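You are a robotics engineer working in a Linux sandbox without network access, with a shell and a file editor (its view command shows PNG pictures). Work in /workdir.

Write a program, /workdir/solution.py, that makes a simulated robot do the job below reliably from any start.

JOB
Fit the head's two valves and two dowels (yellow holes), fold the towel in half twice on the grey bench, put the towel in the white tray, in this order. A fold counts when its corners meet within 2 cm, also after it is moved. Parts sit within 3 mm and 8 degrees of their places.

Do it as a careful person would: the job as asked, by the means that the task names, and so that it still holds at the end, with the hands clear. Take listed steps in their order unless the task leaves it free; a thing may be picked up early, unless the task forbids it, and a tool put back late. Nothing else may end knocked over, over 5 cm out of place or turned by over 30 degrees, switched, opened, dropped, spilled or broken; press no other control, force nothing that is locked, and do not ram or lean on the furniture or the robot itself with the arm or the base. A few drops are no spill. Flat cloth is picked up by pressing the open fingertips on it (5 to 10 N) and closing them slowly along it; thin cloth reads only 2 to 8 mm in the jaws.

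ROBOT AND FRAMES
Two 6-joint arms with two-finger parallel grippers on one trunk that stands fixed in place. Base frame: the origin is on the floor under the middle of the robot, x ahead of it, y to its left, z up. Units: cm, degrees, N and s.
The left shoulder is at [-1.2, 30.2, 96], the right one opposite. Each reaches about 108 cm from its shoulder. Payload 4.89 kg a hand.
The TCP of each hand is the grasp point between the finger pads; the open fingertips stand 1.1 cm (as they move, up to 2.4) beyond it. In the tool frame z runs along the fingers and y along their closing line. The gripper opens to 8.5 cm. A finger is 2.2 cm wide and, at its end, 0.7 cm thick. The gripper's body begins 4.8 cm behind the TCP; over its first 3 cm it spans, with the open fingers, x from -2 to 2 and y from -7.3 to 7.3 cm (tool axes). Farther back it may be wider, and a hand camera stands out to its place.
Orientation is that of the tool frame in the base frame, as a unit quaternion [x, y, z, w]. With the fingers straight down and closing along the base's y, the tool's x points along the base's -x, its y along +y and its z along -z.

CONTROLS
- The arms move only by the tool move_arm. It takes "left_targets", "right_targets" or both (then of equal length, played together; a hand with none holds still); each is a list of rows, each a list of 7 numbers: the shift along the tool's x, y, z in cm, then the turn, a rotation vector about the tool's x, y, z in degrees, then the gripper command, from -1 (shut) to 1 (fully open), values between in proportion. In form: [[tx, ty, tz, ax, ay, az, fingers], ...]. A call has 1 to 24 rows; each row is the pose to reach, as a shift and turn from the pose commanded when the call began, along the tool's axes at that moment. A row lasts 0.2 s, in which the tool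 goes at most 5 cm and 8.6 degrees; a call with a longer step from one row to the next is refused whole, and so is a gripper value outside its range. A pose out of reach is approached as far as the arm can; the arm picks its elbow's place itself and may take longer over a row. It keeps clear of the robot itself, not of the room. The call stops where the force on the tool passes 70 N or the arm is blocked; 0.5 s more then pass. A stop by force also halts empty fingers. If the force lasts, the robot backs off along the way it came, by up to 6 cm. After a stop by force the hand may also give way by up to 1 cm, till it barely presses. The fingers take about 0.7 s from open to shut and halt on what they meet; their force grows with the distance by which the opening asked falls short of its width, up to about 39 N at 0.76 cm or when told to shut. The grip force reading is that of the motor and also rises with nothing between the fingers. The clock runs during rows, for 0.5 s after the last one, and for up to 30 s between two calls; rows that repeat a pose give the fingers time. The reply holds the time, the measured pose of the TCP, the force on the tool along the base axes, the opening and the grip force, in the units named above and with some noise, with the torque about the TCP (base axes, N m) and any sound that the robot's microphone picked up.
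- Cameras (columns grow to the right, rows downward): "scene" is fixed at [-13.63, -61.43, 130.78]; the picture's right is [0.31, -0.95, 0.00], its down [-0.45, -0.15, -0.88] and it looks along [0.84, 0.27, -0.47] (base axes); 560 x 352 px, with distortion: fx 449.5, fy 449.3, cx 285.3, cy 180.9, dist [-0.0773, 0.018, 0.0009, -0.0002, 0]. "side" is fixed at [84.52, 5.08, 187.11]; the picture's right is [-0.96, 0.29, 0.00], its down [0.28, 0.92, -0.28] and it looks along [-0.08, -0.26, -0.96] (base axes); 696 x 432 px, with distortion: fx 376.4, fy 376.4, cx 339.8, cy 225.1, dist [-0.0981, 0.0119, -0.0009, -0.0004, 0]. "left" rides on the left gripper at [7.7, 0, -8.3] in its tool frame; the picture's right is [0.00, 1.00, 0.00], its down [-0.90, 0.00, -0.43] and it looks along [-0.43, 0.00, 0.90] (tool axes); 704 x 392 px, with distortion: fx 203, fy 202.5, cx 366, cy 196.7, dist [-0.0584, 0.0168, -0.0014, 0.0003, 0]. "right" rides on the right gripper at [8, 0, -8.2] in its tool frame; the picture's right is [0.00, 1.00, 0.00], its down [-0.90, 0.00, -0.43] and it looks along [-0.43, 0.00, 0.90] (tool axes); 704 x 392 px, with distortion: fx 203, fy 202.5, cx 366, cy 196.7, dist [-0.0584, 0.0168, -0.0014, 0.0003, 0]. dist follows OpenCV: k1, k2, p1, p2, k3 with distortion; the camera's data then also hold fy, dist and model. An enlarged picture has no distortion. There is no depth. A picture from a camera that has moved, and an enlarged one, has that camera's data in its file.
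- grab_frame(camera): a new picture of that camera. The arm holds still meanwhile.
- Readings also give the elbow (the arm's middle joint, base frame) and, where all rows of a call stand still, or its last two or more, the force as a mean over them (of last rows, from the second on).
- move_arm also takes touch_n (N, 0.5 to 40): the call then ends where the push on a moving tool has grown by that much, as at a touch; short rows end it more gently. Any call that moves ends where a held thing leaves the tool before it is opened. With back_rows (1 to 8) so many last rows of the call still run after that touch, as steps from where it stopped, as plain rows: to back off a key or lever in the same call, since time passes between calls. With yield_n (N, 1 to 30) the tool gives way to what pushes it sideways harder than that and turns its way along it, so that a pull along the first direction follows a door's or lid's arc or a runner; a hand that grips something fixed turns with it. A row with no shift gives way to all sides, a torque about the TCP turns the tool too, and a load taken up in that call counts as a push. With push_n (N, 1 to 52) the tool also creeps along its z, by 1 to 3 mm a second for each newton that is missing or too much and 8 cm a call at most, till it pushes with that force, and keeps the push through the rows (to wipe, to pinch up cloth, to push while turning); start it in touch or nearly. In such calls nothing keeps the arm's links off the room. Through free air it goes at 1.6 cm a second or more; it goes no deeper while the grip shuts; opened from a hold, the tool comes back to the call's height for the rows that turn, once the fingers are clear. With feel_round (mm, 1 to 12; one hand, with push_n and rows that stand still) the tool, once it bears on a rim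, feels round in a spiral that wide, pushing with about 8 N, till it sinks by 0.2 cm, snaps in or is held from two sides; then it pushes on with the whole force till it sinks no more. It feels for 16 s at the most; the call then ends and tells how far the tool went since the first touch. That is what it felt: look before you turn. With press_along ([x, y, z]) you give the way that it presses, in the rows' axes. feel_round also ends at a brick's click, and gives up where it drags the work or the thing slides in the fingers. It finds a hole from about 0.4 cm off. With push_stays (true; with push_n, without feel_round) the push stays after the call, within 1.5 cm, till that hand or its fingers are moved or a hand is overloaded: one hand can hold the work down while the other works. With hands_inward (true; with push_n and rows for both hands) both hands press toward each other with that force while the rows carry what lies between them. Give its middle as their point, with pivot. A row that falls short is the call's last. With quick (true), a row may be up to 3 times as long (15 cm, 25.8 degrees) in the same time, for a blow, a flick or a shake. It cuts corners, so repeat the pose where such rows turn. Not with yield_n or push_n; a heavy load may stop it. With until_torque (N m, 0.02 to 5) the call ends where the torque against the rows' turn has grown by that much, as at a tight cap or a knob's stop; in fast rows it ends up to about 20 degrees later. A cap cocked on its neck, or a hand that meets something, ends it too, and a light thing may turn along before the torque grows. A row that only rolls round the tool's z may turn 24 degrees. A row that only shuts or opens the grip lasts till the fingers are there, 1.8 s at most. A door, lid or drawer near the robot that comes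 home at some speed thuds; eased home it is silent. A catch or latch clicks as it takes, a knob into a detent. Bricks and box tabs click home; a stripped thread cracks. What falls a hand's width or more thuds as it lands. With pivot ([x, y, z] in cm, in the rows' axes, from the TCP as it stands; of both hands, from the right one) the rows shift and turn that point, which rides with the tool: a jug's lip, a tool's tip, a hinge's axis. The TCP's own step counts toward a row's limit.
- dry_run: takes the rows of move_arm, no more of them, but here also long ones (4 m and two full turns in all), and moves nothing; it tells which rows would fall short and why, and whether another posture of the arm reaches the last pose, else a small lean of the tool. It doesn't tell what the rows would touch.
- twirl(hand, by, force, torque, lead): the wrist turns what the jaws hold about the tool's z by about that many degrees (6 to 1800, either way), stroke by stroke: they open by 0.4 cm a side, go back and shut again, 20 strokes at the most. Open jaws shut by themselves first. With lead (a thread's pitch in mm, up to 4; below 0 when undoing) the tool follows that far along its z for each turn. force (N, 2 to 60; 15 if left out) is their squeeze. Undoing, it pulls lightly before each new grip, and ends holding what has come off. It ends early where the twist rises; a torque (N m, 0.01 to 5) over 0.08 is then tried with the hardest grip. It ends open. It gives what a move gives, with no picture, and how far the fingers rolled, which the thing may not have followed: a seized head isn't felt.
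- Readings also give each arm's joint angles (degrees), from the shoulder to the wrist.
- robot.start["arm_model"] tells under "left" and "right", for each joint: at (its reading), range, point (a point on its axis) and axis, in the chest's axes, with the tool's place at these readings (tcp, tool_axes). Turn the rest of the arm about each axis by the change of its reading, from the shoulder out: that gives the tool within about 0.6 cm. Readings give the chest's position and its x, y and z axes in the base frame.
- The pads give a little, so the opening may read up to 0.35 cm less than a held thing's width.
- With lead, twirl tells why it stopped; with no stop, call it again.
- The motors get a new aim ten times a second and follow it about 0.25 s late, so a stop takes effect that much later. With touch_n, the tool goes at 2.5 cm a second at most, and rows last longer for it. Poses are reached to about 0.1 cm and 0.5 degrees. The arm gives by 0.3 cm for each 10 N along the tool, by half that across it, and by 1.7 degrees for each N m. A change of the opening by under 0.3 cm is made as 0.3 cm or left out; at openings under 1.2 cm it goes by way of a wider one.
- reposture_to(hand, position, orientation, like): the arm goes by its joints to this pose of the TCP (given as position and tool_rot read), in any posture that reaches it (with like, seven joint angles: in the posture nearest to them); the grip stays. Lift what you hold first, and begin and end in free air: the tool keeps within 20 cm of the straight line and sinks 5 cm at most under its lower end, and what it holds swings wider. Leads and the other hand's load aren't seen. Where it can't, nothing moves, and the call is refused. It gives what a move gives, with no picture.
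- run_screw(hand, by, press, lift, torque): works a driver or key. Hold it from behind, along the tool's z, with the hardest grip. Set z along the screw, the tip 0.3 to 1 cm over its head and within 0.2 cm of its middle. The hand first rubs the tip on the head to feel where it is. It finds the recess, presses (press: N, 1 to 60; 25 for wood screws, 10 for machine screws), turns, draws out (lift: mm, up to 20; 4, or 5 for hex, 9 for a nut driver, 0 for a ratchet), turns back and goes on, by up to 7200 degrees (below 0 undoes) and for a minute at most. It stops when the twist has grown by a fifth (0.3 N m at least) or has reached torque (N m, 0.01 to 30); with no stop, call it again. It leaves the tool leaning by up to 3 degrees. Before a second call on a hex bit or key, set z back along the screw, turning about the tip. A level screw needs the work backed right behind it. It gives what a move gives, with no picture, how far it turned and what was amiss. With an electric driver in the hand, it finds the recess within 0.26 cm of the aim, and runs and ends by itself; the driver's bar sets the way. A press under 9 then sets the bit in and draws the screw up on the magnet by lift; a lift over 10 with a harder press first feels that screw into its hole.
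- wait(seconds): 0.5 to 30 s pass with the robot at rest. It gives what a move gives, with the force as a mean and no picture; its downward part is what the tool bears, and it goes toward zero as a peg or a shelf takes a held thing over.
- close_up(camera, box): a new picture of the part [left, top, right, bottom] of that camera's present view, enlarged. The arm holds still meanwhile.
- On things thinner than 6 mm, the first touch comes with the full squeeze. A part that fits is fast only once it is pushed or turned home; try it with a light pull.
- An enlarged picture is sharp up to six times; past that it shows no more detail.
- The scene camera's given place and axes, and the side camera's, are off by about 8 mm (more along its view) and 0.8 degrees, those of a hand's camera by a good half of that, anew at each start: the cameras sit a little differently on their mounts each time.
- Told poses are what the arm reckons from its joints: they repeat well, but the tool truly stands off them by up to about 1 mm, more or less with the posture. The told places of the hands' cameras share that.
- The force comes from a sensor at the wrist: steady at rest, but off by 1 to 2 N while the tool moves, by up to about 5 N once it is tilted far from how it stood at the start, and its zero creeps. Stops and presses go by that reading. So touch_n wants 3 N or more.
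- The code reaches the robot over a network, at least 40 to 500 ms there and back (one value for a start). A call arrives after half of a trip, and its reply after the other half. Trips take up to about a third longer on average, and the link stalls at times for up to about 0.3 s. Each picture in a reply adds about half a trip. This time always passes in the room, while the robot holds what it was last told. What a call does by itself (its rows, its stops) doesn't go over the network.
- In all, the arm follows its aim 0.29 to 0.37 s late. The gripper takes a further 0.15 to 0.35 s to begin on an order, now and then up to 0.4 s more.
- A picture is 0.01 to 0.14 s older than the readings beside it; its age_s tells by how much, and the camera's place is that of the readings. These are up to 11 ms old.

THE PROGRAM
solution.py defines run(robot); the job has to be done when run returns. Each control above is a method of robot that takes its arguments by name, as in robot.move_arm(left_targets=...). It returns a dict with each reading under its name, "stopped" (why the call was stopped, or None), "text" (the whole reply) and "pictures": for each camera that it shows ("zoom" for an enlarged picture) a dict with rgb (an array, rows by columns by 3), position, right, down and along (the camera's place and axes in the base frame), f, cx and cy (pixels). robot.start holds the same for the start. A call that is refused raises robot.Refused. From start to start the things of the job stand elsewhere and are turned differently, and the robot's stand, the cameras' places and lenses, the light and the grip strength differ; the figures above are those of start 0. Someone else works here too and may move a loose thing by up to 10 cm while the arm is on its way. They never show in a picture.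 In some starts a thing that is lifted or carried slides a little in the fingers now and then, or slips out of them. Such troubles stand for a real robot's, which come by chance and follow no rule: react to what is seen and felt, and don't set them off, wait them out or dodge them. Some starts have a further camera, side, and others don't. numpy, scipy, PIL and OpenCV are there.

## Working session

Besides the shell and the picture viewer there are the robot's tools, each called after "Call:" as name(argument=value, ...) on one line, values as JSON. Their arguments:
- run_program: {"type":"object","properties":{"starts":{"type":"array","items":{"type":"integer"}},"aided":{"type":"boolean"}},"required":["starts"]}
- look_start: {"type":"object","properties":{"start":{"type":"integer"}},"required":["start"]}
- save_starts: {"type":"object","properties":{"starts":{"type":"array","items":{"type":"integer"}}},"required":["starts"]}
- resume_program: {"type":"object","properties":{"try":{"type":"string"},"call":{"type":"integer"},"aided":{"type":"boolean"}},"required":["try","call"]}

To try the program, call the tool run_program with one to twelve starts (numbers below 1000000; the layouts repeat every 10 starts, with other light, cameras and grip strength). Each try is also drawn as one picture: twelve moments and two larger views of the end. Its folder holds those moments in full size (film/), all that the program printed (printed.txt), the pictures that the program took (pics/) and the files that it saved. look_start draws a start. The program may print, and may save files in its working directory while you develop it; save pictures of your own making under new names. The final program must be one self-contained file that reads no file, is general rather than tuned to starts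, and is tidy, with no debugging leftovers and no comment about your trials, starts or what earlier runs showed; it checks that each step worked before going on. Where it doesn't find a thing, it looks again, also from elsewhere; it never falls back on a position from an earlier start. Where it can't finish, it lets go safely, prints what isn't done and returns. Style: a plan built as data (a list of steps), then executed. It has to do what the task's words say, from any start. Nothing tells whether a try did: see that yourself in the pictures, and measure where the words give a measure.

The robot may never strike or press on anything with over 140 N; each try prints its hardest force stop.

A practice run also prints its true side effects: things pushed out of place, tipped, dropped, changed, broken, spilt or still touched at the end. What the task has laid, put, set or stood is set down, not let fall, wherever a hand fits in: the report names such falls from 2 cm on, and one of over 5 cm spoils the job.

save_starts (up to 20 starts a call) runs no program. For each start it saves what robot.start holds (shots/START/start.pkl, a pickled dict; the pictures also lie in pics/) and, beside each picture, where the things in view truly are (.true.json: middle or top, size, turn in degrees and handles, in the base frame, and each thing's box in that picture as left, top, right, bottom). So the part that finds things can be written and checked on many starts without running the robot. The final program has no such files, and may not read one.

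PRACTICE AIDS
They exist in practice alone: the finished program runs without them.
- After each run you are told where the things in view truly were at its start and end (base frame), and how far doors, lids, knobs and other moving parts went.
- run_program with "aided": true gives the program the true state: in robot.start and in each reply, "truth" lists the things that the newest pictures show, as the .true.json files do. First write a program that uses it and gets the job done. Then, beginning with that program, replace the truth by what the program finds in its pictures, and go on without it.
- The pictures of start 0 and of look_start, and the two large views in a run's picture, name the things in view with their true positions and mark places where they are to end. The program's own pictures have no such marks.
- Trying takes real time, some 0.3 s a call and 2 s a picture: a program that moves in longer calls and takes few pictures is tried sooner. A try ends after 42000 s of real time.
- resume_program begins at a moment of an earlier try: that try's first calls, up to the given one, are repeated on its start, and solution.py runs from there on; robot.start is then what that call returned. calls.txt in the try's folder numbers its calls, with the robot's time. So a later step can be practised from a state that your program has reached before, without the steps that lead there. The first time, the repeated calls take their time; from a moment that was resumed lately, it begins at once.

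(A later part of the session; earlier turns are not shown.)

View /tmp/m.png

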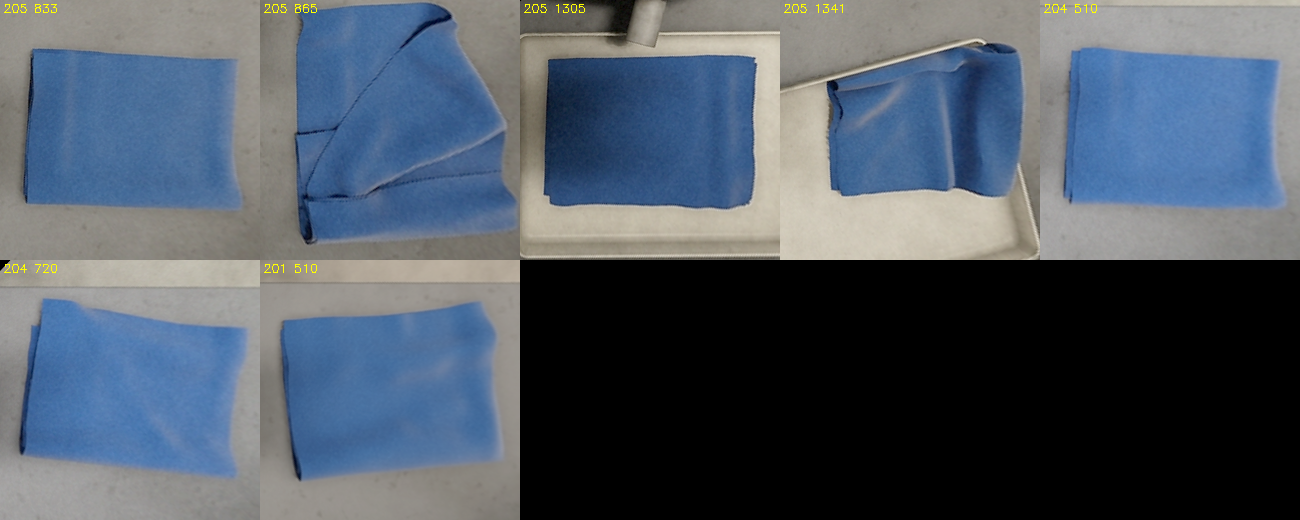

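```bash
cd /workdir && ls && cat build.sh && wc -l src/* solution.py && cat src/84_towel.py
```

```text
__pycache__
build.sh
dev
pics
runs
shots
solution.py
src
start0
#!/bin/sh
# build.sh        -> final program;  build.sh eN -> experiment with hooks
cd /workdir
if [ -z "$1" ]; then python3 dev/strip.py; else cat src/*.py dev/dbg.py dev/common.py dev/$1.py > solution.py; fi
python3 -m py_compile solution.py
   115 src/10_geometry.py
   144 src/20_arm.py
    74 src/30_view.py
   258 src/40_rig.py
   126 src/50_head.py
    78 src/52_boxes.py
   181 src/54_parts.py
   139 src/56_scene.py
   486 src/60_fitting.py
   118 src/70_cloth.py
   250 src/80_folding.py
   448 src/84_towel.py
    62 src/90_plan.py
  2430 solution.py
  4909 total
# ---------------------------------------------------------------- folding the towel

TOWEL_VIEWS = (((20, -8), 0), ((0, 25), 45), ((0, 0), 150))
TURNED_PINCHES = (0, 30, -30, 60, -60, 180, 150, -150)
FROM_SIDE = 2.3
LANES = (-9.0, 0.0)
FAIRLY_OPEN, LEAST_PROMISE = 0.5, 0.005
# By the number of folds: the length of the edge to take next, the towel's depth behind that edge,
# how far behind it the fingers press to slide the towel, how far it then juts over the bench,
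# and how far from the bench's front edge the opposite one should come to lie when it is trailed.
Shape = namedtuple("Shape", "edge depth press overhang trailed")
SHAPES = (Shape(TOWEL_WIDTH, TOWEL_LENGTH, 6.0, 2.0, 6.7),
          Shape(TOWEL_LENGTH / 2, TOWEL_WIDTH, TOWEL_WIDTH / 2, 2.3, 6.4),
          Shape(TOWEL_WIDTH / 2, TOWEL_LENGTH / 2, TOWEL_LENGTH / 4, 2.2, None))


def look_at_towel(scene, place=None, level=CLOTH):
    """Notes the towel's outline as the right camera shows it from three sides."""
    rig, views = scene.rig, []
    rig.travel(LEFT, REST[LEFT])
    middle = at_height(find_heap(scene.look_round()).middle if place is None else place, BENCH)
    for lean, yaw in TOWEL_VIEWS[::1 if rig.pose(RIGHT)[5] < 75 else -1]:
        choices = [(length(more), rig.facing(RIGHT, middle, 45 - more[0] / 2, np.add(lean, more), yaw, (0.0, -0.25)))
                   for more in itertools.product(range(0, 26, 5), range(-40, 31, 10))]
        rig.travel(RIGHT, rig.first_free(RIGHT, choices, FULL_OPENING, 2.0), opening=0.0)
        views.append(rig.zoom(RIGHT, middle, 26))
    scene.towel = Outline(scene.blotted(views, "head", "pipe"), level)
    tw(rig)
    return scene.towel


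def corner_spot(corner, way, from_side=FROM_SIDE):
    """Where to pinch at a corner for the edge that leaves it anticlockwise (1) or clockwise (-1)."""
    along, body = corner.inward - 45 * way, corner.inward + 45 * way
    return corner.tip + from_side * heading(along) + PINCH_INSET * heading(body), along + 180


def corner_spots(outline, corner, other, way):
    """The spots at two corners. Where an open towel is too narrow, they lie near the hem of its folded-in flap."""
    missing = (TOWEL_WIDTH - outline.run(corner, other, way)) * (outline.openness > FAIRLY_OPEN)
    ends = ((corner, way), (other, -way))
    folded = np.array([(1.01 - outline.hem_share(end.index, 0, -15 * along)) ** 2 for end, along in ends])
    insets = np.clip(missing * folded / folded.sum() - FROM_SIDE, FROM_SIDE, 4.2)
    return [corner_spot(*end, inset) for end, inset in zip(ends, insets)]


def genuine(outline, corner):
    """The chance that a corner of the outline is one of the towel's own, which lie flat and have hung lowest."""
    behind = min(corner.tip[0] - outline.extreme(180)[0], 15)
    odds = np.exp(4 * outline.hem_share(corner.index, -4, 4) + 0.05 * min(corner.reach, 8) - 0.09 * behind - 1.6)
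    return odds / (1 + odds)


def hem_likeness(outline, corner, run, bar):
    """How much the outline from a corner on, for this run and in about the bar's direction, looks like a short hem."""
    passed = outline.indices(corner.index, 0, run)
    breadth, depth = (max(np.ptp(outline.points @ line), TOWEL_WIDTH) for line in (bar, cross(UP, bar)))
    gaps = np.clip(0.9 - outline.hem[passed], 0, 1).sum() / outline.PER_CM
    notches = np.clip(-outline.bend[passed] - 15, 0, 180).sum() / outline.PER_CM
    in_front = np.clip(-np.sign(run) * bar[1], 0, 1) * np.interp(outline.openness, (0.38, 0.48), (0, 1))
    flaws = max((TOWEL_WIDTH - abs(run)) / 20, (abs(run) - TOWEL_WIDTH) / 5) + gaps / 12 + notches / 100
    return np.exp(1.2 * in_front + np.clip((depth - breadth) / 4, -1.5, 1.5) - flaws)


def edge_spots(outline, corner, way, corners):
    """Pairs of spots at a corner and far along an edge from it, each with its promise of spanning a short hem."""
    pairs = []
    others = [(outline.run(corner, other, way), genuine(outline, other), other) for other in corners]
    for run in range(13, 28, 2):
        point, along = fit_line(outline.stretch(corner.index, way * run - 2, way * run + 2))
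        place = point + PINCH_INSET * cross(UP, along)
        worth = 0.15 + 0.35 * outline.hem_share(corner.index, way * run - 2, way * run + 2)
        worth *= run / TOWEL_WIDTH * np.exp(-outline.roughness(circle(place, [0.5, 1.0, 1.5])).mean())
        pairs.append((run + FROM_SIDE, worth, corner_spot(corner, way), (place, bearing(way * along))))
    for run, chance, other in others:
        pairs.append((run, 0.4 * run / TOWEL_WIDTH + chance ** 2, *corner_spots(outline, corner, other, way)))
    for run, worth, first, second in pairs:
        if length(second[0] - first[0]) > 8.5 and run < TOWEL_WIDTH + 8:
            worth *= genuine(outline, corner) * np.prod([1 - chance for at, chance, _ in others if 0 < at < run])
            yield worth * hem_likeness(outline, corner, way * run, unit(second[0] - first[0])), first, second


def pinch_spots(outline, doubt):
    """Spots for the hands, the best first; with doubt, chance has a say. One hand alone is the last resort."""
    corners = sorted(outline.corners(), key=lambda corner: -genuine(outline, corner))
    pairs = [pair for corner in corners for way in (1, -1) for pair in edge_spots(outline, corner, way, corners)]
    for promise, *spots in sorted(pairs, key=lambda pair: -pair[0] * np.random.lognormal(0.0, doubt))[:12]:
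        if promise > LEAST_PROMISE:
            note("promise", None, 100 * promise)
            yield dict(zip((RIGHT, LEFT), sorted(spots, key=lambda spot: spot[0] @ heading(125))))
    for corner in corners:
        yield {RIGHT: corner_spot(corner, 1)}
    for toward in range(0, 360, 45):
        yield {RIGHT: (outline.extreme(toward) - 4.0 * heading(toward), toward + 90)}


def beside_head(rig):
    """The least y of the towel's middle at which the towel and the hand that folds it have room beside the head."""
    boxes = [rig.obstacles[name] for name in ("head", "pipe")]
    for side in max(box.corners()[:, 1].max() for box in boxes) + np.arange(3, 12, 0.5):
        folding = edge_pose((FRONT + 10, side + FROM_SIDE, BENCH + 2), 0.0, LAYING_LEAN, TOED_IN)
        if rig.arms[RIGHT].clearance(folding, 0.0, boxes) > 0.5:
            break
    return side + TOWEL_WIDTH / 2


def lane_middle(rig):
    """The y along which the towel is laid out."""
    return float(np.clip(beside_head(rig), *LANES))


def clear_lane(scene):
    """Draws the head a little to the right if the bench is too narrow for the towel on its left."""
    if beside_head(scene.rig) > max(LANES):
        scene.survey()
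        draw_head_aside(scene, heading(-90))


def laying(y, span, hanging, lying, dip=3.0):
    """Stations that hang the towel before the bench, brush its hem over the edge and lay this much of it down."""
    way = [(-4, -2), (-4, dip), (7 + dip, dip), (5 + lying, lying - 2.5), (5.5 + lying, lying + 2)]
    return [np.array([FRONT + x, y, BENCH + hanging - down, 0.0, span]) for x, down in way]


def lifting(grasp, y, hanging):
    """Stations that bring the towel past the head and lift it clear of the bench."""
    start = grasp.station
    way = [np.r_[start[:2], max(start[2], BENCH + 10), start[3:]]]
    if start[1] < y - 15:
        way = [np.r_[start[0], passed, BENCH + 25, start[3:]] for passed in (start[1], y - 5)]
    return [*way, np.r_[FRONT + 8, y, BENCH + hanging + 4, 0.0, start[4]]]


def hem_is_caught(grasp):
    """Whether the cameras of both hands show cloth over the bench's front edge."""
    if len(grasp.poses) < 2:
        return False
    chart = Chart((FRONT - 1.0, BENCH_LOW[1]), (FRONT + 0.5, BENCH_HIGH[1]), 4)
    blue = [chart.draw(view, blueness(view), CLOTH) for view in map(grasp.rig.look, SIDES)]
    note("hem", None, (np.min(blue, axis=0) > 0.1).sum() / 16)
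    tw(grasp.rig)
    return (np.min(blue, axis=0) > 0.1).sum() > chart.scale ** 2


def lay_out(grasp, hanging, lay_flat=False):
    """Lifts the towel, draws it taut between the hands, trails it onto the bench and lets go of it."""
    y = lane_middle(grasp.rig)
    if len(grasp.poses) == 1:
        hanging = np.hypot(TOWEL_LENGTH, TOWEL_WIDTH) - PINCH_INSET
    grasp.go(*lifting(grasp, y, hanging), step=2)
    span = grasp.station[4]
    if len(grasp.poses) == 2 and span + 1.6 < grasp.draw_taut() < TOWEL_WIDTH - 2 * FROM_SIDE - 0.5 and lay_flat:
        any(grasp.untwist(hand) for hand in SIDES)
    HOOK("hanging")
    grasp.go(*laying(y, max(grasp.station[4] - 0.5, 0.0), hanging, 18, 5.0)[:3])
    for _ in range(4):
        if not hem_is_caught(grasp):
            break
        grasp.go(grasp.station + [1.5, 0, 1.0, 0, 0], step=0.7)
    for far in np.arange(FRONT + 37, FRONT + 20, -4):
        end = grasp.station + min(far - grasp.station[0], grasp.station[2] - BENCH - 4.5) * np.array([1, 0, -1, 0, 0])
        way = [end, np.r_[end[:2], BENCH + 4.5, end[3:]]]
        if grasp.plan([*way, way[-1] + [0, 0, 8, 0, 0]]):
            break
    grasp.go(*way)
    open_hands(grasp.rig, grasp.poses, 4.0)
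    grasp.go(grasp.station + [0, 0, 8, 0, 0])


def near_edge(outline):
    """The left and right corner of the spread towel's near edge."""
    if outline.openness < 0.45:
        raise Setback("the towel does not lie open")
    corners = [corner for corner in outline.corners() if corner.askew < 20 and not -1.2 < corner.tip[0] - FRONT < 0.3]
    note("corners", None, outline.openness, [(c.tip[:2], round(c.inward), float(c.reach)) for c in outline.corners()])
    for left, right in itertools.permutations(corners, 2):
        edge = right.tip - left.tip
        askew = max(abs(wrap(corner.inward - bearing(edge) - angle)) for corner, angle in ((left, 45), (right, 135)))
        if (min(left.reach, right.reach) > 5 and abs(length(edge) - TOWEL_WIDTH) < 1.0 and askew < 10
                and outline.run(left, right, 1) < TOWEL_WIDTH + 3 and abs(wrap(bearing(edge) + 90)) < 45):
            return left.tip, right.tip
    raise Setback("the towel's near edge does not lie flat")


def packet(outline, shape, facing):
    """The corners of the folded towel, if it is neat and has this shape behind the side that faces this way."""
    corners = outline.quadrangle(facing)
    sides = np.roll(corners, -1, axis=0) - corners
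    excess = np.linalg.norm(sides, axis=1) - [shape.edge, shape.depth] * 2
    ragged = np.max([(outline.points - corner) @ cross(unit(side), UP) for corner, side in zip(corners, sides)], axis=0)
    note("packet", None, corners[:, :2], excess, ragged.min(), ragged.max(), outline.rumpled())
    if any(excess > [0.6, 1.15] * 2) or excess.min() < -1.3 or np.abs(ragged).max() > 1.3 or outline.rumpled() > 3.0:
        raise Setback("the towel's corners do not meet")
    return corners


def check_towel(scene, folds):
    """The left and right corner of the edge to take next, if the towel lies as it should with so many folds."""
    outline = scene.towel or look_at_towel(scene)
    scene.folds = None
    corners = packet(outline, SHAPES[folds], scene.facing) if folds else near_edge(outline)
    scene.folds = folds
    return corners[:2]


def draw_near(rig, outline):
    """Slides a towel that lies far back toward the bench's front edge, by its near side. Tells whether it did."""
    near = outline.points[np.argmin(outline.points[:, 0] + np.abs(outline.points[:, 1] - outline.middle[1]))]
    way = (FRONT + 7 - outline.extreme(180)[0], lane_middle(rig) - outline.middle[1], 0.0)
    poses = way[0] < -8 and pinch_poses(rig, {RIGHT: (near + [4.0, 0, 0], 180)}, PINCH_OPENING, TURNED_PINCHES)
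    if not poses or rig.clearance(RIGHT, shifted(poses[RIGHT], way), PINCH_OPENING, ["bench"]) < 1.0:
        return False
    press_on(rig, outline, poses, PINCH_OPENING)
    rig.shift(RIGHT, way, step=1.0, push_n=8)
    lift_off(rig, poses)
    return True


def spread(scene):
    """Pinches the towel at a corner and far along its edge, and lays it out so that the opposite edge lies flat."""
    rig, outline = scene.rig, scene.towel or look_at_towel(scene)
    for name in ("loose", "towel"):
        rig.obstacles.pop(name, None)
    scene.towel, scene.spreads = None, scene.spreads + 1
    y, hanging = lane_middle(rig), TOWEL_LENGTH - PINCH_HEM
    for spots in pinch_spots(outline, np.clip(0.3 * (scene.spreads - 3), 0.0, 0.8)):
        poses = pinch_poses(rig, spots, PINCH_OPENING, TURNED_PINCHES)
        note("spots", None, spots, poses)
        grasp = poses and Grasp(rig, poses, spots)
        if grasp and grasp.plan(lifting(grasp, y, hanging)):
            break
        if scene.spreads % 3 and draw_near(rig, outline):
            raise Setback("the towel lay too far back for the hands")
    else:
        raise Setback("the hands cannot get at the towel")
    pinch_up(rig, outline, poses)
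    lay_out(Grasp(rig, spots=spots), hanging, outline.openness > FAIRLY_OPEN)
    look_at_towel(scene, (78.0, y))
    check_towel(scene, 0)
    scene.spreads = 0


def edge_to_take(scene, folds):
    if scene.folds != folds:
        raise Undone("the towel has to be laid out anew")
    return check_towel(scene, folds)


def take_edge(scene, left, right, y, grips):
    """Slides the edge between two corners over the bench's front edge at this y, and grips it there.

    Each grip tells how far to the left of the edge's middle a hand takes it, and at what yaw.
    """
    rig, outline, shape = scene.rig, scene.towel, SHAPES[scene.folds]
    inward = wrap(bearing(right - left) + 90)
    scene.towel = None
    if scene.folds:
        goals = [(FRONT + 17, lane_middle(rig) + 2)] * (abs(inward) > 25) + [(FRONT - shape.overhang + shape.press, y)]
        slide(rig, outline, (left + right) / 2 + shape.press * heading(inward), goals, -inward)
    else:
        goals = [(FRONT - shape.overhang, y + side * length(right - left) / 2) for side in (1, -1)]
        slide_by_corners(rig, outline, (left, right), at_height(goals, CLOTH), shape.press)
    scene.facing = 180
    take_overhang(rig, {hand: (y + aside, yaw) for hand, (aside, yaw) in grips.items()})
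    HOOK("taken")


def edge_poses(left, right, span, inset, height):
    """The hands' poses over the edge between two corners."""
    along = heading(bearing(right - left))
    middle = at_height((left + right) / 2 + inset * cross(UP, along), BENCH + height)
    return {hand: edge_pose(middle - side * span / 2 * along, 0.0, LAYING_LEAN, -side * TOED_IN)
            for hand, side in SIDES.items()}


def align_left_camera(rig, left, right):
    """Corrects the left camera's place by a corner that the right one has measured."""
    rig.travel(RIGHT, REST[RIGHT])
    rig.travel(LEFT, edge_poses(left, right, TOWEL_WIDTH - 2 * FROM_SIDE, 6.5, 7.0)[LEFT], opening=0.0)
    view = rig.look(LEFT)
    outline, outward = Outline([view]), bearing(left - right) + 45
    error = left - outline.squared(outline.extreme(outward), outward)
    if length(error) < 2.0:
        rig.mounts[LEFT][:3] += error @ view.axes
    rig.travel(LEFT, REST[LEFT])
    note("left mount", None, rig.mounts[LEFT])


def lower_corners(rig):
    """The left and right corner of the edge that lies below the hands."""
    left, right = (Outline([rig.look(hand)]) for hand in (LEFT, RIGHT))
    tips = left.extreme(135), right.extreme(225)
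    outward = bearing(tips[0] - tips[1]) + 90
    return np.array([left.squared(tips[0], outward - 45), right.squared(tips[1], outward + 45)])


def bend(grasp, shape, span, earlier):
    """Trails the hanging towel onto the bench and turns back over it where that bends it in its middle.

    Gives the corners of the edge that then lies below the hands, or None if it does not lie well.
    """
    rig, y, held = grasp.rig, lane_middle(grasp.rig), shape.overhang - EDGE_GAP
    way = laying(y, span, shape.depth - held, shape.depth / 2)
    grasp.go(grasp.station + [3, 0, 10, 0, 0], way[0] + [6, 0, 0, 0, 0], *way[:2], lean=25)
    grasp.go(*way[2:4], lean=25, step=1.0)
    outline = Outline([rig.look(RIGHT)])
    ahead = outline.squared(outline.extreme(225), 225)[0] - FRONT - shape.trailed
    note("ahead", None, ahead)
    if abs(ahead) > 4.5:
        return None
    expected = at_height([(FRONT + 5 + ahead - earlier, y + side * shape.edge / 2) for side in (1, -1)], CLOTH)
    grasp.go(way[4] + [ahead - earlier, 0, 0, 0, 0], lean=25, step=1.0)
    grasp.follow(edge_poses(*expected, span, held + 5.5, 7.0), step=1.0)
    tips = lower_corners(rig)
    note("tips", None, tips)
    tw(rig)
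    return tips if np.abs(tips - expected).max() < 6.0 and abs(length(tips[0] - tips[1]) - shape.edge) < 2.0 else None


def turn_over(rig, folds, span):
    """Lays the held towel's lower edge down and the held edge onto it. Gives the corners that then meet.

    Where the lower edge is drawn away as the upper one comes, the towel is bent anew, with an earlier turn.
    """
    grasp, shape, earlier = Grasp(rig), SHAPES[folds], 0.0
    inset = shape.overhang - EDGE_GAP
    for allowed in (1.0, 1.2, 1.5, 1.8):
        tips = bend(grasp, shape, span, earlier)
        if tips is None:
            continue
        grasp.follow(edge_poses(*tips, span, inset + 1.4, 3.0), edge_poses(*tips, span, inset, 1.5), step=0.5)
        nearest = [Outline([rig.look(hand)]).extreme(180)[0] for hand in (LEFT, RIGHT)]
        drawn = np.clip(tips[:, 0] - nearest, 0, 3).mean()
        note("drawn", None, drawn)
        tw(rig)
        if drawn < allowed:
            break
        earlier += 1.0
    else:
        raise Setback("the towel's lower edge does not lie where it should")
    open_hands(rig, SIDES, 1.3)
    grasp.follow(*({hand: shifted(pose, back) for hand, pose in grasp.poses.items()}
                   for back in ((-4, 0, 0.5), (-7, 0, 5))), step=0.7)
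    return tips


def fold(scene, folds):
    """Takes an edge of the towel that has so many folds, and brings it onto the opposite one."""
    left, right = edge_to_take(scene, folds)
    if not folds:
        align_left_camera(scene.rig, left, right)
    span = length(right - left) - 2 * FROM_SIDE
    grips = {hand: (side * span / 2, -side * TOED_IN) for hand, side in SIDES.items()}
    take_edge(scene, left, right, lane_middle(scene.rig), grips)
    scene.folds = None
    tips = turn_over(scene.rig, folds, span)
    scene.facing = 90
    look_at_towel(scene, tips.mean(axis=0) + [SHAPES[folds].depth / 4, 0, 0])
    check_towel(scene, folds + 1)


# ---------------------------------------------------------------- putting the towel away

CARRIED = SHAPES[2].depth - SHAPES[2].overhang + EDGE_GAP
LAID = (TRAY_SIZE[0] - SHAPES[2].depth) / 2 + CARRIED - 1.5
OFF_MIDDLE, DRAWBAR = 1.4, 12.5
TOWING, OVER_RIM = 2.5, 7.0


def towing_pose(rig, place, height, way, wished=-10):
    """The pose, this high over the bench, of the hand that tows the towel this way, tilted about as wished."""
    place = at_height(place, BENCH + height)
    choices = [(abs(tilt - wished) + 3 * abs(toe),
                make_pose(place, tilt * heading(way) + toe * heading(way + 90), way + 90))
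               for tilt in range(-40, 41, 5) for toe in range(-16, 25, 2)]
    return rig.first_free(RIGHT, choices, 2.0, min(1.5, (height - Tray.FLOOR) / 3))


def over_tray(rig, beyond, height):
    """The pose of the towing hand this far past the tray's left rim."""
    tray = rig.obstacles["tray"]
    way = wrap(2 * (tray.yaw + 90)) / 2 - 90
    place = tray.middle + (beyond - TRAY_SIZE[0] / 2) * heading(way) + 0.3 * heading(way + 90)
    return towing_pose(rig, place, height, way)


def tow(scene, poses, step):
    scene.rig.move(RIGHT, *poses, step=step)
    scene.facing = scene.rig.pose(RIGHT)[5] - 90
    note("carry", None, poses[-1], scene.rig.opening(RIGHT))
    check_hold(scene.rig, [RIGHT])


def way_to_rim(rig):
    """Poses that swing the towel round on the bench by its held end, and tow it up to the tray's left rim."""
    pivot, end = rig.pose(RIGHT)[:2] + [DRAWBAR + 0.8, 0], over_tray(rig, -12, OVER_RIM)[:2] + [2, 0]
    ways = np.linspace(180, bearing(end - pivot) % 360, 14)
    swing = [towing_pose(rig, pivot + (DRAWBAR + 0.1 * k) * heading(way)[:2], TOWING, way, min(5 * k - 30, -5))
             for k, way in enumerate(ways)]
    return [*swing, towing_pose(rig, end, 5.0, ways[-1]), over_tray(rig, -2, OVER_RIM)]


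def stow(scene):
    """Takes the folded towel by its short closed side and tows it over the rim into the tray."""
    rig, edge = scene.rig, edge_to_take(scene, 2)
    tray = rig.obstacles["tray"] = find_tray(scene.blotted(scene.look_round(), "head", "pipe"))
    take_edge(scene, *edge, max(lane_middle(rig), 2.0), {RIGHT: (-OFF_MIDDLE, -90)})
    tow(scene, way_to_rim(rig), 0.8)
    shown = Edges([rig.look(RIGHT)], tray.middle, 0.2).agreement(tray)
    note("tray", None, shown)
    tw(rig)
    if sorted(shown)[1] < 0.18:
        raise Setback("the tray has moved")
    scene.folds = None
    tow(scene, [over_tray(rig, *spot) for spot in ((4, OVER_RIM), (9, 6.2), (13, 5), (17, 3.8), (LAID, 2.2))], 1.0)
    rig.grip(RIGHT, 1.6)
    tow(scene, [over_tray(rig, *spot) for spot in ((LAID + 1, 3.4), (LAID + 2, 3.9), (LAID + 2, 8.4))], 0.7)
    corners = packet(look_at_towel(scene, tray.middle, CLOTH + Tray.FLOOR + 0.4), SHAPES[2], scene.facing)
    if (np.abs((corners - tray.middle) @ tray.axes) > tray.half).any():
        raise Setback("the towel does not lie within the tray")


def put_towel_down(scene):
    """Gets the hands clear after a setback, and lays the towel on the bench if they still hold it."""
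    rig = scene.rig
    rig.stand(RIGHT, 3)
    free = [hand for hand in (LEFT, RIGHT) if not holds_cloth(rig, hand)]
    for hand in free:
        for _ in range(2):
            if rig.pose(hand)[2] < BENCH + 4:
                rig.shift(hand, 2.0 * UP - 5.0 * axes_of(rig.pose(hand))[:, 2], step=1.0)
        if len(free) == 1:
            rig.travel(hand, REST[hand])
    if len(free) < 2:
        scene.towel = scene.folds = None
        lay_out(Grasp(rig), TOWEL_LENGTH - 2.0)


def stop_towing(scene):
    """Gets the towing hand clear after a setback, and leaves the towel lying where it is."""
    rig = scene.rig
    if holds_cloth(rig, RIGHT):
        down = max(rig.pose(RIGHT)[2] - BENCH - TOWING, 0.1)
        rig.shift(RIGHT, down * (heading(scene.facing) - UP), step=0.5, touch_n=4)
        rig.grip(RIGHT, 1.6)
        lift_off(rig, [RIGHT])
    put_towel_down(scene)
```

```bash
cd /workdir && cat src/90_plan.py && cat dev/res.sh && cat dev/ed.py && cat /tmp/t13.py
```

```text
# ---------------------------------------------------------------- the plan

Step = namedtuple("Step", "name action recovery tries")
PLAN = [Step("set the first valve into its guide", set_valve, back_off, 9),
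        Step("press the first valve home", press_home, back_off, 5),
        Step("set the second valve into its guide", set_valve, back_off, 9),
        Step("press the second valve home", press_home, back_off, 5),
        Step("set the first dowel into its hole", set_dowel, back_off, 9),
        Step("press the first dowel home", press_home, back_off, 5),
        Step("set the second dowel into its hole", set_dowel, back_off, 9),
        Step("press the second dowel home", press_home, back_off, 5),
        Step("make room for the towel", clear_lane, back_off, 3),
        Step("spread the towel", spread, put_towel_down, 30),
        Step("fold the towel in half", functools.partial(fold, folds=0), put_towel_down, 14),
        Step("fold the towel in half again", functools.partial(fold, folds=1), put_towel_down, 10),
        Step("put the towel in the tray", stow, stop_towing, 7)]


def attempt(scene, name, action):
    """Runs an action, and gives what went wrong in it, or None."""
    try:
        action(scene)
    except (Setback, scene.rig.robot.Refused, ValueError, LookupError, cv2.error) as setback:
        print(f"{name}: {setback}")
        note("SETBACK", None, repr(setback), trace(setback))
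        return setback
    return None


def execute(scene, plan):
    """Goes through the steps, again where one fails and back where one is undone. Gives those that are not done."""
    index, tries = 0, [step.tries for step in plan]
    while index < len(plan) and tries[index] > 0:
        step = plan[index]
        tries[index] -= 1
        note("STEP " + step.name)
        setback = attempt(scene, step.name, step.action)
        if setback is None:
            index += 1
            continue
        index -= isinstance(setback, Undone)
        for _ in range(3):
            if attempt(scene, "get clear", step.recovery) is None:
                break
    return plan[index:]


def rest(scene):
    """Lays down a part that is still in the fingers, and takes the hands away from the bench."""
    if scene.held():
        lay_aside(scene)
    for hand, pose in REST.items():
        scene.rig.travel(hand, pose)


def run(robot):
    scene = Scene(Rig(robot))
    attempt(scene, "take the left hand aside", lambda scene: scene.rig.travel(LEFT, REST[LEFT]))
    left_over = execute(scene, PLAN)
    attempt(scene, "clear the hands", rest)
    for step in left_over:
        print("not done:", step.name)
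#!/bin/sh
# res.sh FOLDS FACING TRIES   (resume with free hands)
cd /workdir; ./build.sh e42; echo "FOLDS,FACING,TRIES=$1,$2,($3,)" >> solution.py; tail -1 solution.py
def sub(f,a,b):
    f='/workdir/'+('' if '/' in f else 'src/')+f; s=open(f).read(); assert a in s,(f,a); open(f,'w').write(s.replace(a,b,1))
def swap(f,start,end,b):
    f='/workdir/'+('' if '/' in f else 'src/')+f; s=open(f).read(); i=s.index(start); j=s.index(end,i+1) if end else len(s); open(f,'w').write(s[:i]+b+s[j:])
import sys; sys.path.insert(0,'/workdir/dev')
from clean import *
ims=[];lab=[]
def nt(tag,_,*a):
    if tag=='packet': print('   excess',a[1],'ragged %.2f %.2f rumpled %.1f'%a[2:],end=' ')
lib.note=nt
for name in sys.argv[1:]:
    r=Run(name); Z=[n for n in r.ns if r.kind(n)=='zoom']
    for k in (1,8):
        try: r.calibrate([n for n in Z[k:k+6] if r.meta(n)['f']>1.2*r.meta(Z[0])['f']]); break
        except Setback: pass
    for g in [g[-3:] for g in r.triples(350) if len(g)==3]:
        vs=[r.view(n) for n in g]
        try: o=Outline(vs)
        except Setback: continue
        intray=o.middle[1]<-35
        if intray: o=Outline(vs,CLOTH+0.8)
        rect=cv2.minAreaRect(o.points[:,:2].astype(np.float32))
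        if o.openness*41.2*29.4/np.prod(rect[1])<0.85 or o.openness>0.56: continue
        folds=2 if o.openness<0.35 else 1
        print(name,g[0],folds,'tray' if intray else '',end='')
        try: packet(o,SHAPES[folds],-90 if intray else 90); print('ok')
        except Setback: print('REJECTED')
        if folds==2:
            m=o.middle[:2]; v=vs[1]
            ims.append(np.ascontiguousarray(Chart(m-13,m+13,10).draw(v,bgr(v),o.middle[2]))); lab.append(f'{name[-3:]} {g[0]}')
ims=[(255*(i/255)**0.7).astype(np.uint8) for i in ims]
mont(ims,'/tmp/m.png',5,1.0,lab)
```

```bash
cd /workdir && cat src/70_cloth.py src/80_folding.py
```

```text
# ---------------------------------------------------------------- finding the towel

TOWEL_LENGTH, TOWEL_WIDTH = 41.2, 29.4
CLOTH = BENCH + 0.2
Corner = namedtuple("Corner", "index tip inward askew reach")


def fit_line(points):
    """A point on the line through some level points, and its direction from the first to the last."""
    *way, x, y = cv2.fitLine(points[:, :2].astype(np.float32), cv2.DIST_L1, 0, 0.01, 0.01)[:, 0]
    way = at_height(way, 0.0)
    return np.array([x, y, points[0, 2]]), way * np.sign(way @ (points[-1] - points[0]))


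def meeting(first, second):
    """The point in which two level lines meet."""
    return first[0] + first[1] * cross(second[0] - first[0], second[1])[2] / cross(first[1], second[1])[2]


class Outline:
    """The towel as views show it on a level: points on its outline, anticlockwise, and how rough it looks.

    Beside a hem that lies flat all views show the bare ground; beside a fold some show its shadow or its bulk.
    """

    PER_CM = 4

    def __init__(self, views, level=CLOTH):
        self.chart = chart = Chart(BENCH_LOW - [8, 0], BENCH_HIGH + [0, 2], 8)
        blue = np.array([chart.draw(view, blueness(view), level) for view in views])
        self.mask = ndimage.binary_opening((blue.min(axis=0) > -0.1) & (blue.max(axis=0) > 0.1), iterations=2)
        bridge = cv2.getStructuringElement(cv2.MORPH_ELLIPSE, (2 * chart.scale + 1,) * 2)
        lines = outlines(cv2.morphologyEx(self.mask.astype(np.uint8), cv2.MORPH_CLOSE, bridge), 20 * chart.scale)
        if not lines:
            raise Setback("the towel is not to be seen")
        line = ndimage.gaussian_filter1d(chart.place(lines[0]), 1.5, axis=0, mode="wrap")
        self.openness = cv2.contourArea(line.astype(np.float32)) / (TOWEL_LENGTH * TOWEL_WIDTH)
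        run = np.r_[0, np.cumsum(np.linalg.norm(np.diff(line, axis=0), axis=1))]
        even = np.arange(0, run[-1], 1 / self.PER_CM)
        self.points = at_height(np.transpose([np.interp(even, run, values) for values in line.T]), level)
        self.middle = self.points.mean(axis=0)
        ahead, behind = (np.roll(self.points, way * 2 * self.PER_CM, axis=0) - self.points for way in (-1, 1))
        self.bend = np.degrees(np.arctan2(np.cross(ahead, behind)[:, 2], -(ahead * behind).sum(axis=1)))
        outward = np.array([unit(cross(step, UP)) for step in np.gradient(self.points, axis=0)])
        beside = self.points[:, None] + np.c_[[0.4, 0.65, 1.0, 1.5]] * outward[:, None]
        slopes, bulks = [], []
        for view in views:
            image = np.log(view.smooth(0.6) + 12)
            in_sight = view.sample(view.open_part(), beside).min(axis=1)
            bulks.append(np.ptp(view.sample(image, beside)[..., 0], axis=1) * in_sight)
            shade = chart.draw(view, image, level)
            slopes.append(np.mean([ndimage.gaussian_gradient_magnitude(shade[..., k], 1.5) for k in range(3)], axis=0))
        slope = chart.scale * np.average(slopes, axis=0, weights=ndimage.minimum_filter(blue > 0.9, (1, 7, 7)) + 1e-4)
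        self.slope = np.where(self.mask, slope, 1.0)
        self.hem = 1 / (1 + (np.max(bulks, axis=0) / 0.2) ** 3)

    def indices(self, index, start, end):
        """Those of the outline's points between start and end, in cm after a point of it."""
        first, last = sorted(int(run * self.PER_CM) for run in (start, end))
        return (index + np.arange(first, last + 1)) % len(self.points)

    def stretch(self, index, start, end):
        return self.points[self.indices(index, start, end)]

    def hem_share(self, index, start, end):
        return self.hem[self.indices(index, start, end)].mean()

    def run(self, first, second, way):
        """How far it is along the outline from one corner to another, anticlockwise (1) or clockwise (-1)."""
        return way * (second.index - first.index) % len(self.points) / self.PER_CM

    def extreme(self, toward):
        return self.points[np.argmax(self.points @ heading(toward))]

    def squared(self, tip, outward):
        """Where a corner that points this way would lie if it were neither curled nor round."""
        near = self.points[np.linalg.norm(self.points - tip, axis=1) < 9] - tip
        return tip + sum((near @ heading(outward + side)).max() * heading(outward + side) for side in (-45, 45))

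    def quadrangle(self, facing):
        """The four corners of a folded towel, anticlockwise, first those of the side that faces about this way."""
        yaw = facing + wrap(4 * (cv2.minAreaRect(self.points[:, :2].astype(np.float32))[2] - facing)) / 4
        ends = [np.argmax(self.points @ heading(yaw + angle)) for angle in (-45, 45, 135, 225)]
        runs = (np.roll(ends, -1) - ends) % len(self.points) / self.PER_CM
        sides = [fit_line(self.stretch(end, 0.05 * run, 0.95 * run + 0.25)) for end, run in zip(ends, runs)]
        return np.array([meeting(sides[k - 1], sides[k]) for k in range(4)])

    def still_in(self, view):
        """Whether a later view shows cloth wherever this outline has it."""
        marks = self.chart.draw(view, blueness(view), self.middle[2])[ndimage.binary_erosion(self.mask, iterations=8)]
        note("still", None, (marks < -0.5).sum() / 64, (marks > 0.5).sum() / 64)
        return (marks < -0.5).sum() < 12 * self.chart.scale ** 2

    def roughness(self, places):
        cells = self.chart.cell(np.reshape(places, (-1, 3))).T[::-1]
        return np.minimum(ndimage.map_coordinates(self.slope, cells, order=1, cval=1.0), 1.0)

    def rumpled(self):
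        """The area of the edges and creases that show over 2 cm inside the outline."""
        inside = ndimage.distance_transform_edt(self.mask) > 2 * self.chart.scale
        return (self.slope[inside] > 0.3).sum() / self.chart.scale ** 2

    def corners(self):
        """The outline's corners, each with how far it is from square and how far the cloth lies flat from it."""
        found = []
        for index in np.flatnonzero(self.bend == np.maximum(ndimage.maximum_filter1d(self.bend, 17, mode="wrap"), 44)):
            before, after = fit_line(self.stretch(index, -4, -0.75)), fit_line(self.stretch(index, 0.75, 4))
            askew, inward = abs(angle_between(before[1], after[1]) - 90), bearing(after[1] - before[1])
            tip = meeting(before, after) if askew < 45 else self.points[index]
            if length(tip - self.points[index]) > 0.8:
                tip, askew = self.points[index], askew + 20
            ways = np.array([heading(inward + angle) for angle in range(-24, 25, 4)])
            reach = next(reach for reach in np.arange(2.0, 99.0, 0.25)
                         if self.roughness(tip + reach * ways).mean() > 0.22)
            found.append(Corner(index, tip, inward, askew, reach))
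        return found



# ---------------------------------------------------------------- handling cloth

FRONT = BENCH_LOW[0]
SIDES = {RIGHT: -1, LEFT: 1}
PINCH_OPENING, PINCH_INSET, PINCH_HEM = 4.0, 2.8, 5.7
EDGE_GAP = 0.45
TAKING_LEAN, LAYING_LEAN, TOED_IN = 58, 55, 98
WRIST_STEPS = np.array([*itertools.product((0, -5, 5, -12, 12), (0, -5, 5, -12, 12), (0,)),
                        *itertools.product((0, -8, 8), (0,), (-12, 12))], float)


def station_of(places):
    """The [x, y, z, ahead, span] of the hands at these places: the place between them, the bearing that
    has the left hand on its left and the right hand on its right, and how far the hands are apart."""
    middle = np.mean([place[:3] for place in places.values()], axis=0)
    across = sum(SIDES[hand] * (place[:2] - middle[:2]) for hand, place in places.items())
    return np.array([*middle, wrap(bearing(across) - 90) if across.any() else 0.0, length(across)])


def pinch_poses(rig, spots, opening, twists):
    """The most upright poses in which the hands pinch with a level closing line, or None.

    Each spot is a place and the bearing, across the closing line, on which the camera is wished.
    The wrists keep room to turn these bearings to the robot's left and right.
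    """
    options, ahead = [], station_of({hand: place for hand, (place, _) in spots.items()})[3]
    for hand, (place, outward) in spots.items():
        arm, things, found = rig.arms[hand], rig.surroundings(hand, ["bench", *spots]), []
        place = np.r_[np.clip(place[:2], BENCH_LOW + PINCH_INSET, BENCH_HIGH - PINCH_INSET), place[2]]
        turned = (wrap(ahead + 90 * SIDES[hand] - outward) - ahead) * (len(spots) - 1)
        for twist, pitch in itertools.product(twists, range(-35, 36, 5)):
            pose = arm.unwound(make_pose(place, pitch * heading(outward + twist), outward + twist - 180))
            if (abs(pose[5] + turned) < 180
                    and all(arm.clearance(shifted(pose, rise * UP), opening, things) > 1.0 for rise in (2.0, 5.0, 8.0))
                    and arm.clearance(shifted(pose, 2.0 * UP), opening, [ROOM["bench"]]) > 1.2):
                cost = pitch ** 2 + (0.3 * wrap(2 * twist)) ** 2 + 200 * (abs(twist) > 90)
                found.append((cost, pose, arm.spheres(pose, opening)))
        options.append(found)
    for choice in sorted(itertools.product(*options), key=lambda choice: sum(option[0] for option in choice)):
        first, last = choice[0][2], choice[-1][2]
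        if first is last or (Spheres(first).distance(last[:, :3]) - last[:, 3]).min() > 4.0:
            return {hand: option[1] for hand, option in zip(spots, choice)}
    return None


def holds_cloth(rig, hand):
    return rig.asked[hand] == 0.0 and rig.opening(hand) > 0.09


def check_hold(rig, hands):
    for hand in hands:
        if rig.asked[hand] == 0.0 and not holds_cloth(rig, hand):
            raise Setback(f"the {hand} hand has lost the towel")


def open_hands(rig, hands, opening):
    rig.play({hand: [rig.pose(hand)] for hand in hands}, dict.fromkeys(hands, [opening]))


def check_catch(rig, hands):
    """Lets the towel lie unless each of the hands has caught enough of it."""
    if min(map(rig.opening, hands)) < 0.135:
        open_hands(rig, hands, 1.5)
        raise Setback("the fingers missed the towel")


def press_on(rig, outline, poses, opening):
    """Sets the open fingertips on the towel at these poses."""
    low = {hand: shifted(pose, 1.1 * abs(axes_of(pose)[2, 0]) * UP + (tip_retreat(opening) - 1.2) * axes_of(pose)[:, 2])
           for hand, pose in poses.items()}
    order = sorted(poses, key=lambda hand: 4 * SIDES[hand] - poses[hand][0])
    if order[0] == LEFT:
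        rig.travel(RIGHT, REST[RIGHT])
    for hand in order:
        rig.travel(hand, shifted(low[hand], 5.0 * UP), opening=opening)
    if RIGHT in poses and not outline.still_in(rig.look(RIGHT)):
        raise Setback("the towel has moved")
    rig.move_both({hand: [pose] for hand, pose in low.items()}, step=0.5, touch_n=5)
    for _ in range(3):
        rig.play({hand: [rig.pose(hand)] * 7 for hand in poses}, push_n=7)
        if min(rig.force(hand)[2] for hand in poses) > 5.0:
            break


def pinch_up(rig, outline, poses):
    """Presses the open fingertips on the cloth and closes them slowly."""
    press_on(rig, outline, poses, PINCH_OPENING)
    note("pressed", None, *[(h, rig.pose(h)[2] + tip_retreat(PINCH_OPENING), rig.force(h)) for h in poses])
    widths = np.linspace(PINCH_OPENING, 0.0, 5)[1:]
    rig.play({hand: [rig.pose(hand)] * len(widths) for hand in poses}, dict.fromkeys(poses, widths), push_n=7)
    note("pinched", None, *[(h, rig.pose(h)[2], rig.force(h), rig.opening(h)) for h in poses])
    check_catch(rig, poses)


def lift_off(rig, hands):
    above = {hand: [shifted(rig.pose(hand), 4 * UP)] for hand in hands}
    if rig.move_both(above):
        rig.move_both(above)


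def slide(rig, outline, place, goals, by):
    """Slides the towel under the right hand's fingertips from a place to the goals, turning it on the first leg."""
    def poses(yaw):
        return [make_pose(at_height(spot, CLOTH - tip_retreat(FULL_OPENING)), yaw=yaw + by * (spot is not place))
                for spot in (place, *goals)]

    for yaw in sorted(range(-150, 151, 15), key=lambda yaw: abs(wrap(2 * (yaw + by - 90))) + 0.2 * abs(yaw + by / 2)):
        if all(rig.arms[RIGHT].clearance(pose, FULL_OPENING, rig.surroundings(RIGHT, ["bench"])) > 1.0
               for pose in poses(yaw)):
            break
    else:
        raise Setback("the right hand has no room to slide the towel")
    press_on(rig, outline, {RIGHT: make_pose(at_height(place, CLOTH), yaw=yaw)}, FULL_OPENING)
    for pose in poses(yaw)[1:]:
        rig.move(RIGHT, np.r_[pose[:2], rig.pose(RIGHT)[2], pose[3:]], step=1.0, angle=6, push_n=8)
    lift_off(rig, [RIGHT])


def slide_by_corners(rig, outline, corners, goals, inset):
    """Slides a left and a right corner of the towel to their goals, with a hand this far behind each."""
    def spots(left, right):
        along = unit(right - left)
        return {hand: (corner + side * 4.0 * along + inset * cross(UP, along), bearing(-side * along))
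                for hand, corner, side in ((RIGHT, right, -1), (LEFT, left, 1))}

    for twist in (0, 30, -30, 90, -90):
        first, last = (pinch_poses(rig, spots(*pair), PINCH_OPENING, [twist]) for pair in (corners, goals))
        if first and last:
            break
    else:
        raise Setback("the hands have no room to slide the towel")
    note("corner slide", None, first, last)
    press_on(rig, outline, first, PINCH_OPENING)
    rig.move_both({hand: [rig.pose(hand) + last[hand] - first[hand]] for hand in first}, step=0.7, angle=4, push_n=8)
    lift_off(rig, first)


def edge_pose(place, opening, lean, yaw):
    """The pose for a grip on an edge from the front, with the lower fingertip at the place."""
    pose = make_pose(place, lean * heading(yaw - 90 * np.sign(yaw)), yaw)
    _, across, along = axes_of(pose).T
    return shifted(pose, tip_retreat(opening) * along + opening / 2 * np.sign(across[2]) * across)


def take_overhang(rig, sides):
    """Scoops up the cloth that juts over the bench's front edge, each hand at its y and yaw, and shuts the jaws."""
    def poses(gap, z, opening):
        return {hand: edge_pose((FRONT - gap, y, z), opening, TAKING_LEAN, yaw) for hand, (y, yaw) in sides.items()}

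    for hand, pose in poses(4.5, BENCH - 2.5, 7.0).items():
        rig.travel(hand, pose, opening=7.0)
    way = [poses(EDGE_GAP, BENCH - 2.5, 7.0), poses(EDGE_GAP, BENCH - 0.1, 7.0)]
    rig.move_both({hand: [pose[hand] for pose in way] for hand in sides}, step=1.0)
    widths = [*np.linspace(7.0, 0.0, 8)[1:], 0.0, 0.0, 0.0]
    rig.play({hand: [poses(EDGE_GAP, BENCH + 0.1, width)[hand] for width in widths] for hand in sides},
             dict.fromkeys(sides, widths))
    note("taken", None, *[(h, rig.force(h), rig.opening(h)) for h in sides])
    check_catch(rig, sides)


class Grasp:
    """The hands that hold the towel, both or one, and the yaws at which the cloth between them is not twisted."""

    def __init__(self, rig, poses=None, spots=()):
        self.rig, self.yaws = rig, {}
        self.poses = poses or {hand: rig.pose(hand) for hand in SIDES if holds_cloth(rig, hand)}
        for hand, pose in self.poses.items():
            outward = spots[hand][1] if len(spots) == 2 else self.station[3] + 90 * SIDES[hand]
            self.yaws[hand] = 90 * SIDES[hand] * (1 if abs(wrap(pose[5] - outward)) < 90 else -1)

    @property
    def station(self):
        return station_of(self.poses)

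    def leaning(self, hand, poses, lean):
        """The hand's pose, changed a little if it then leans more nearly as wished or has more room."""
        rig = self.rig
        things = rig.surroundings(hand, ["bench", *poses])
        for other in poses.keys() - {hand}:
            spheres = rig.arms[other].spheres(poses[other], 2.0)
            things += [] if spheres is None else [Spheres(spheres)]
        choices = poses[hand] + np.pad(WRIST_STEPS, ((0, 0), (3, 0)))
        rooms = np.array([rig.arms[hand].clearance(pose, 2.0, things) for pose in choices])
        askew = np.hypot(0.006 * (choices[:, 3] - lean), 0.012 * choices[:, 4]) + 0.02 * np.abs(WRIST_STEPS[:, 2])
        rooms[np.linalg.norm(choices[:, 3:5], axis=1) > 78] = -100.0
        best = np.argmin(4 * np.exp(-rooms / 1.4) + askew)
        return choices[best], rooms[best]

    def plan(self, stations, lean=0.0):
        """The hands' poses along the stations, or None where they have no room."""
        poses, last, path = dict(self.poses), self.station, []
        for end in stations:
            count = int(np.ceil(max(length((end - last)[[0, 1, 2, 4]]) / 3, abs(end[3] - last[3]) / 10, 1)))
            for station in np.linspace(last, end, count + 1)[1:]:
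                for hand in poses:
                    place = station[:3] + SIDES[hand] * station[4] / 2 * heading(station[3] + 90)
                    pose = poses[hand] = make_pose(place, poses[hand][3:5], poses[hand][5] + station[3] - last[3])
                    by = np.clip(wrap(station[3] + self.yaws[hand] - pose[5]), -7, 7)
                    if self.rig.arms[hand].spheres(np.r_[pose[:5], pose[5] + 3 * by], 2.0) is not None:
                        pose[5] += by
                for hand in poses:
                    poses[hand], room = self.leaning(hand, poses, lean)
                    if room < 0.8:
                        note("no room", None, hand, poses, room)
                        return None
                path.append(dict(poses))
                last = station
        return path

    def go(self, *stations, lean=0.0, step=1.5, **options):
        path = self.plan(stations, lean)
        if path is None:
            raise Setback("the hands have no room to carry the towel")
        self.follow(*path, step=step + 0.01, **options)

    def follow(self, *path, **options):
        self.rig.move_both({hand: [poses[hand] for poses in path] for hand in self.poses}, **options)
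        self.poses = {hand: self.rig.pose(hand) for hand in self.poses}
        note("at", None, self.station, *[(h, self.poses[h][3:].round(), self.rig.opening(h)) for h in self.poses])
        check_hold(self.rig, self.poses)

    def pull(self):
        self.rig.play({hand: [self.rig.pose(hand)] * 3 for hand in SIDES})
        return (self.rig.force(RIGHT) - self.rig.force(LEFT))[1] / 2

    def draw_taut(self):
        """Moves the hands apart till the cloth between them pulls, and tells their span."""
        slack, widest = self.pull(), TOWEL_WIDTH - 1.5
        for _ in range(4):
            self.go(np.r_[self.station[:4], widest], step=0.2, touch_n=3)
            if self.station[4] > widest - 0.5 or self.pull() - slack > 1.8:
                break
        note("pull", None, self.station[4])
        return self.station[4]

    def untwist(self, hand):
        """Turns a hand half round in case it holds a flap the wrong way round. Tells whether that gave more span."""
        span, turned = self.station[4], np.r_[np.zeros(5), 180.0 * SIDES[hand]]
        self.go(self.station - [0, 0, 0, 0, 3.5])
        if any(self.rig.clearance(hand, self.poses[hand] + part * turned, 2.0) < 1.0 for part in np.linspace(0, 1, 19)):
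            turned *= 0
        for way in (1, -1):
            self.follow({**self.poses, hand: self.poses[hand] + way * turned})
            self.yaws[hand] += way * turned[5]
            if self.draw_taut() > span - 0.5:
                break
        return self.station[4] > span + 0.5 and way == 1
```

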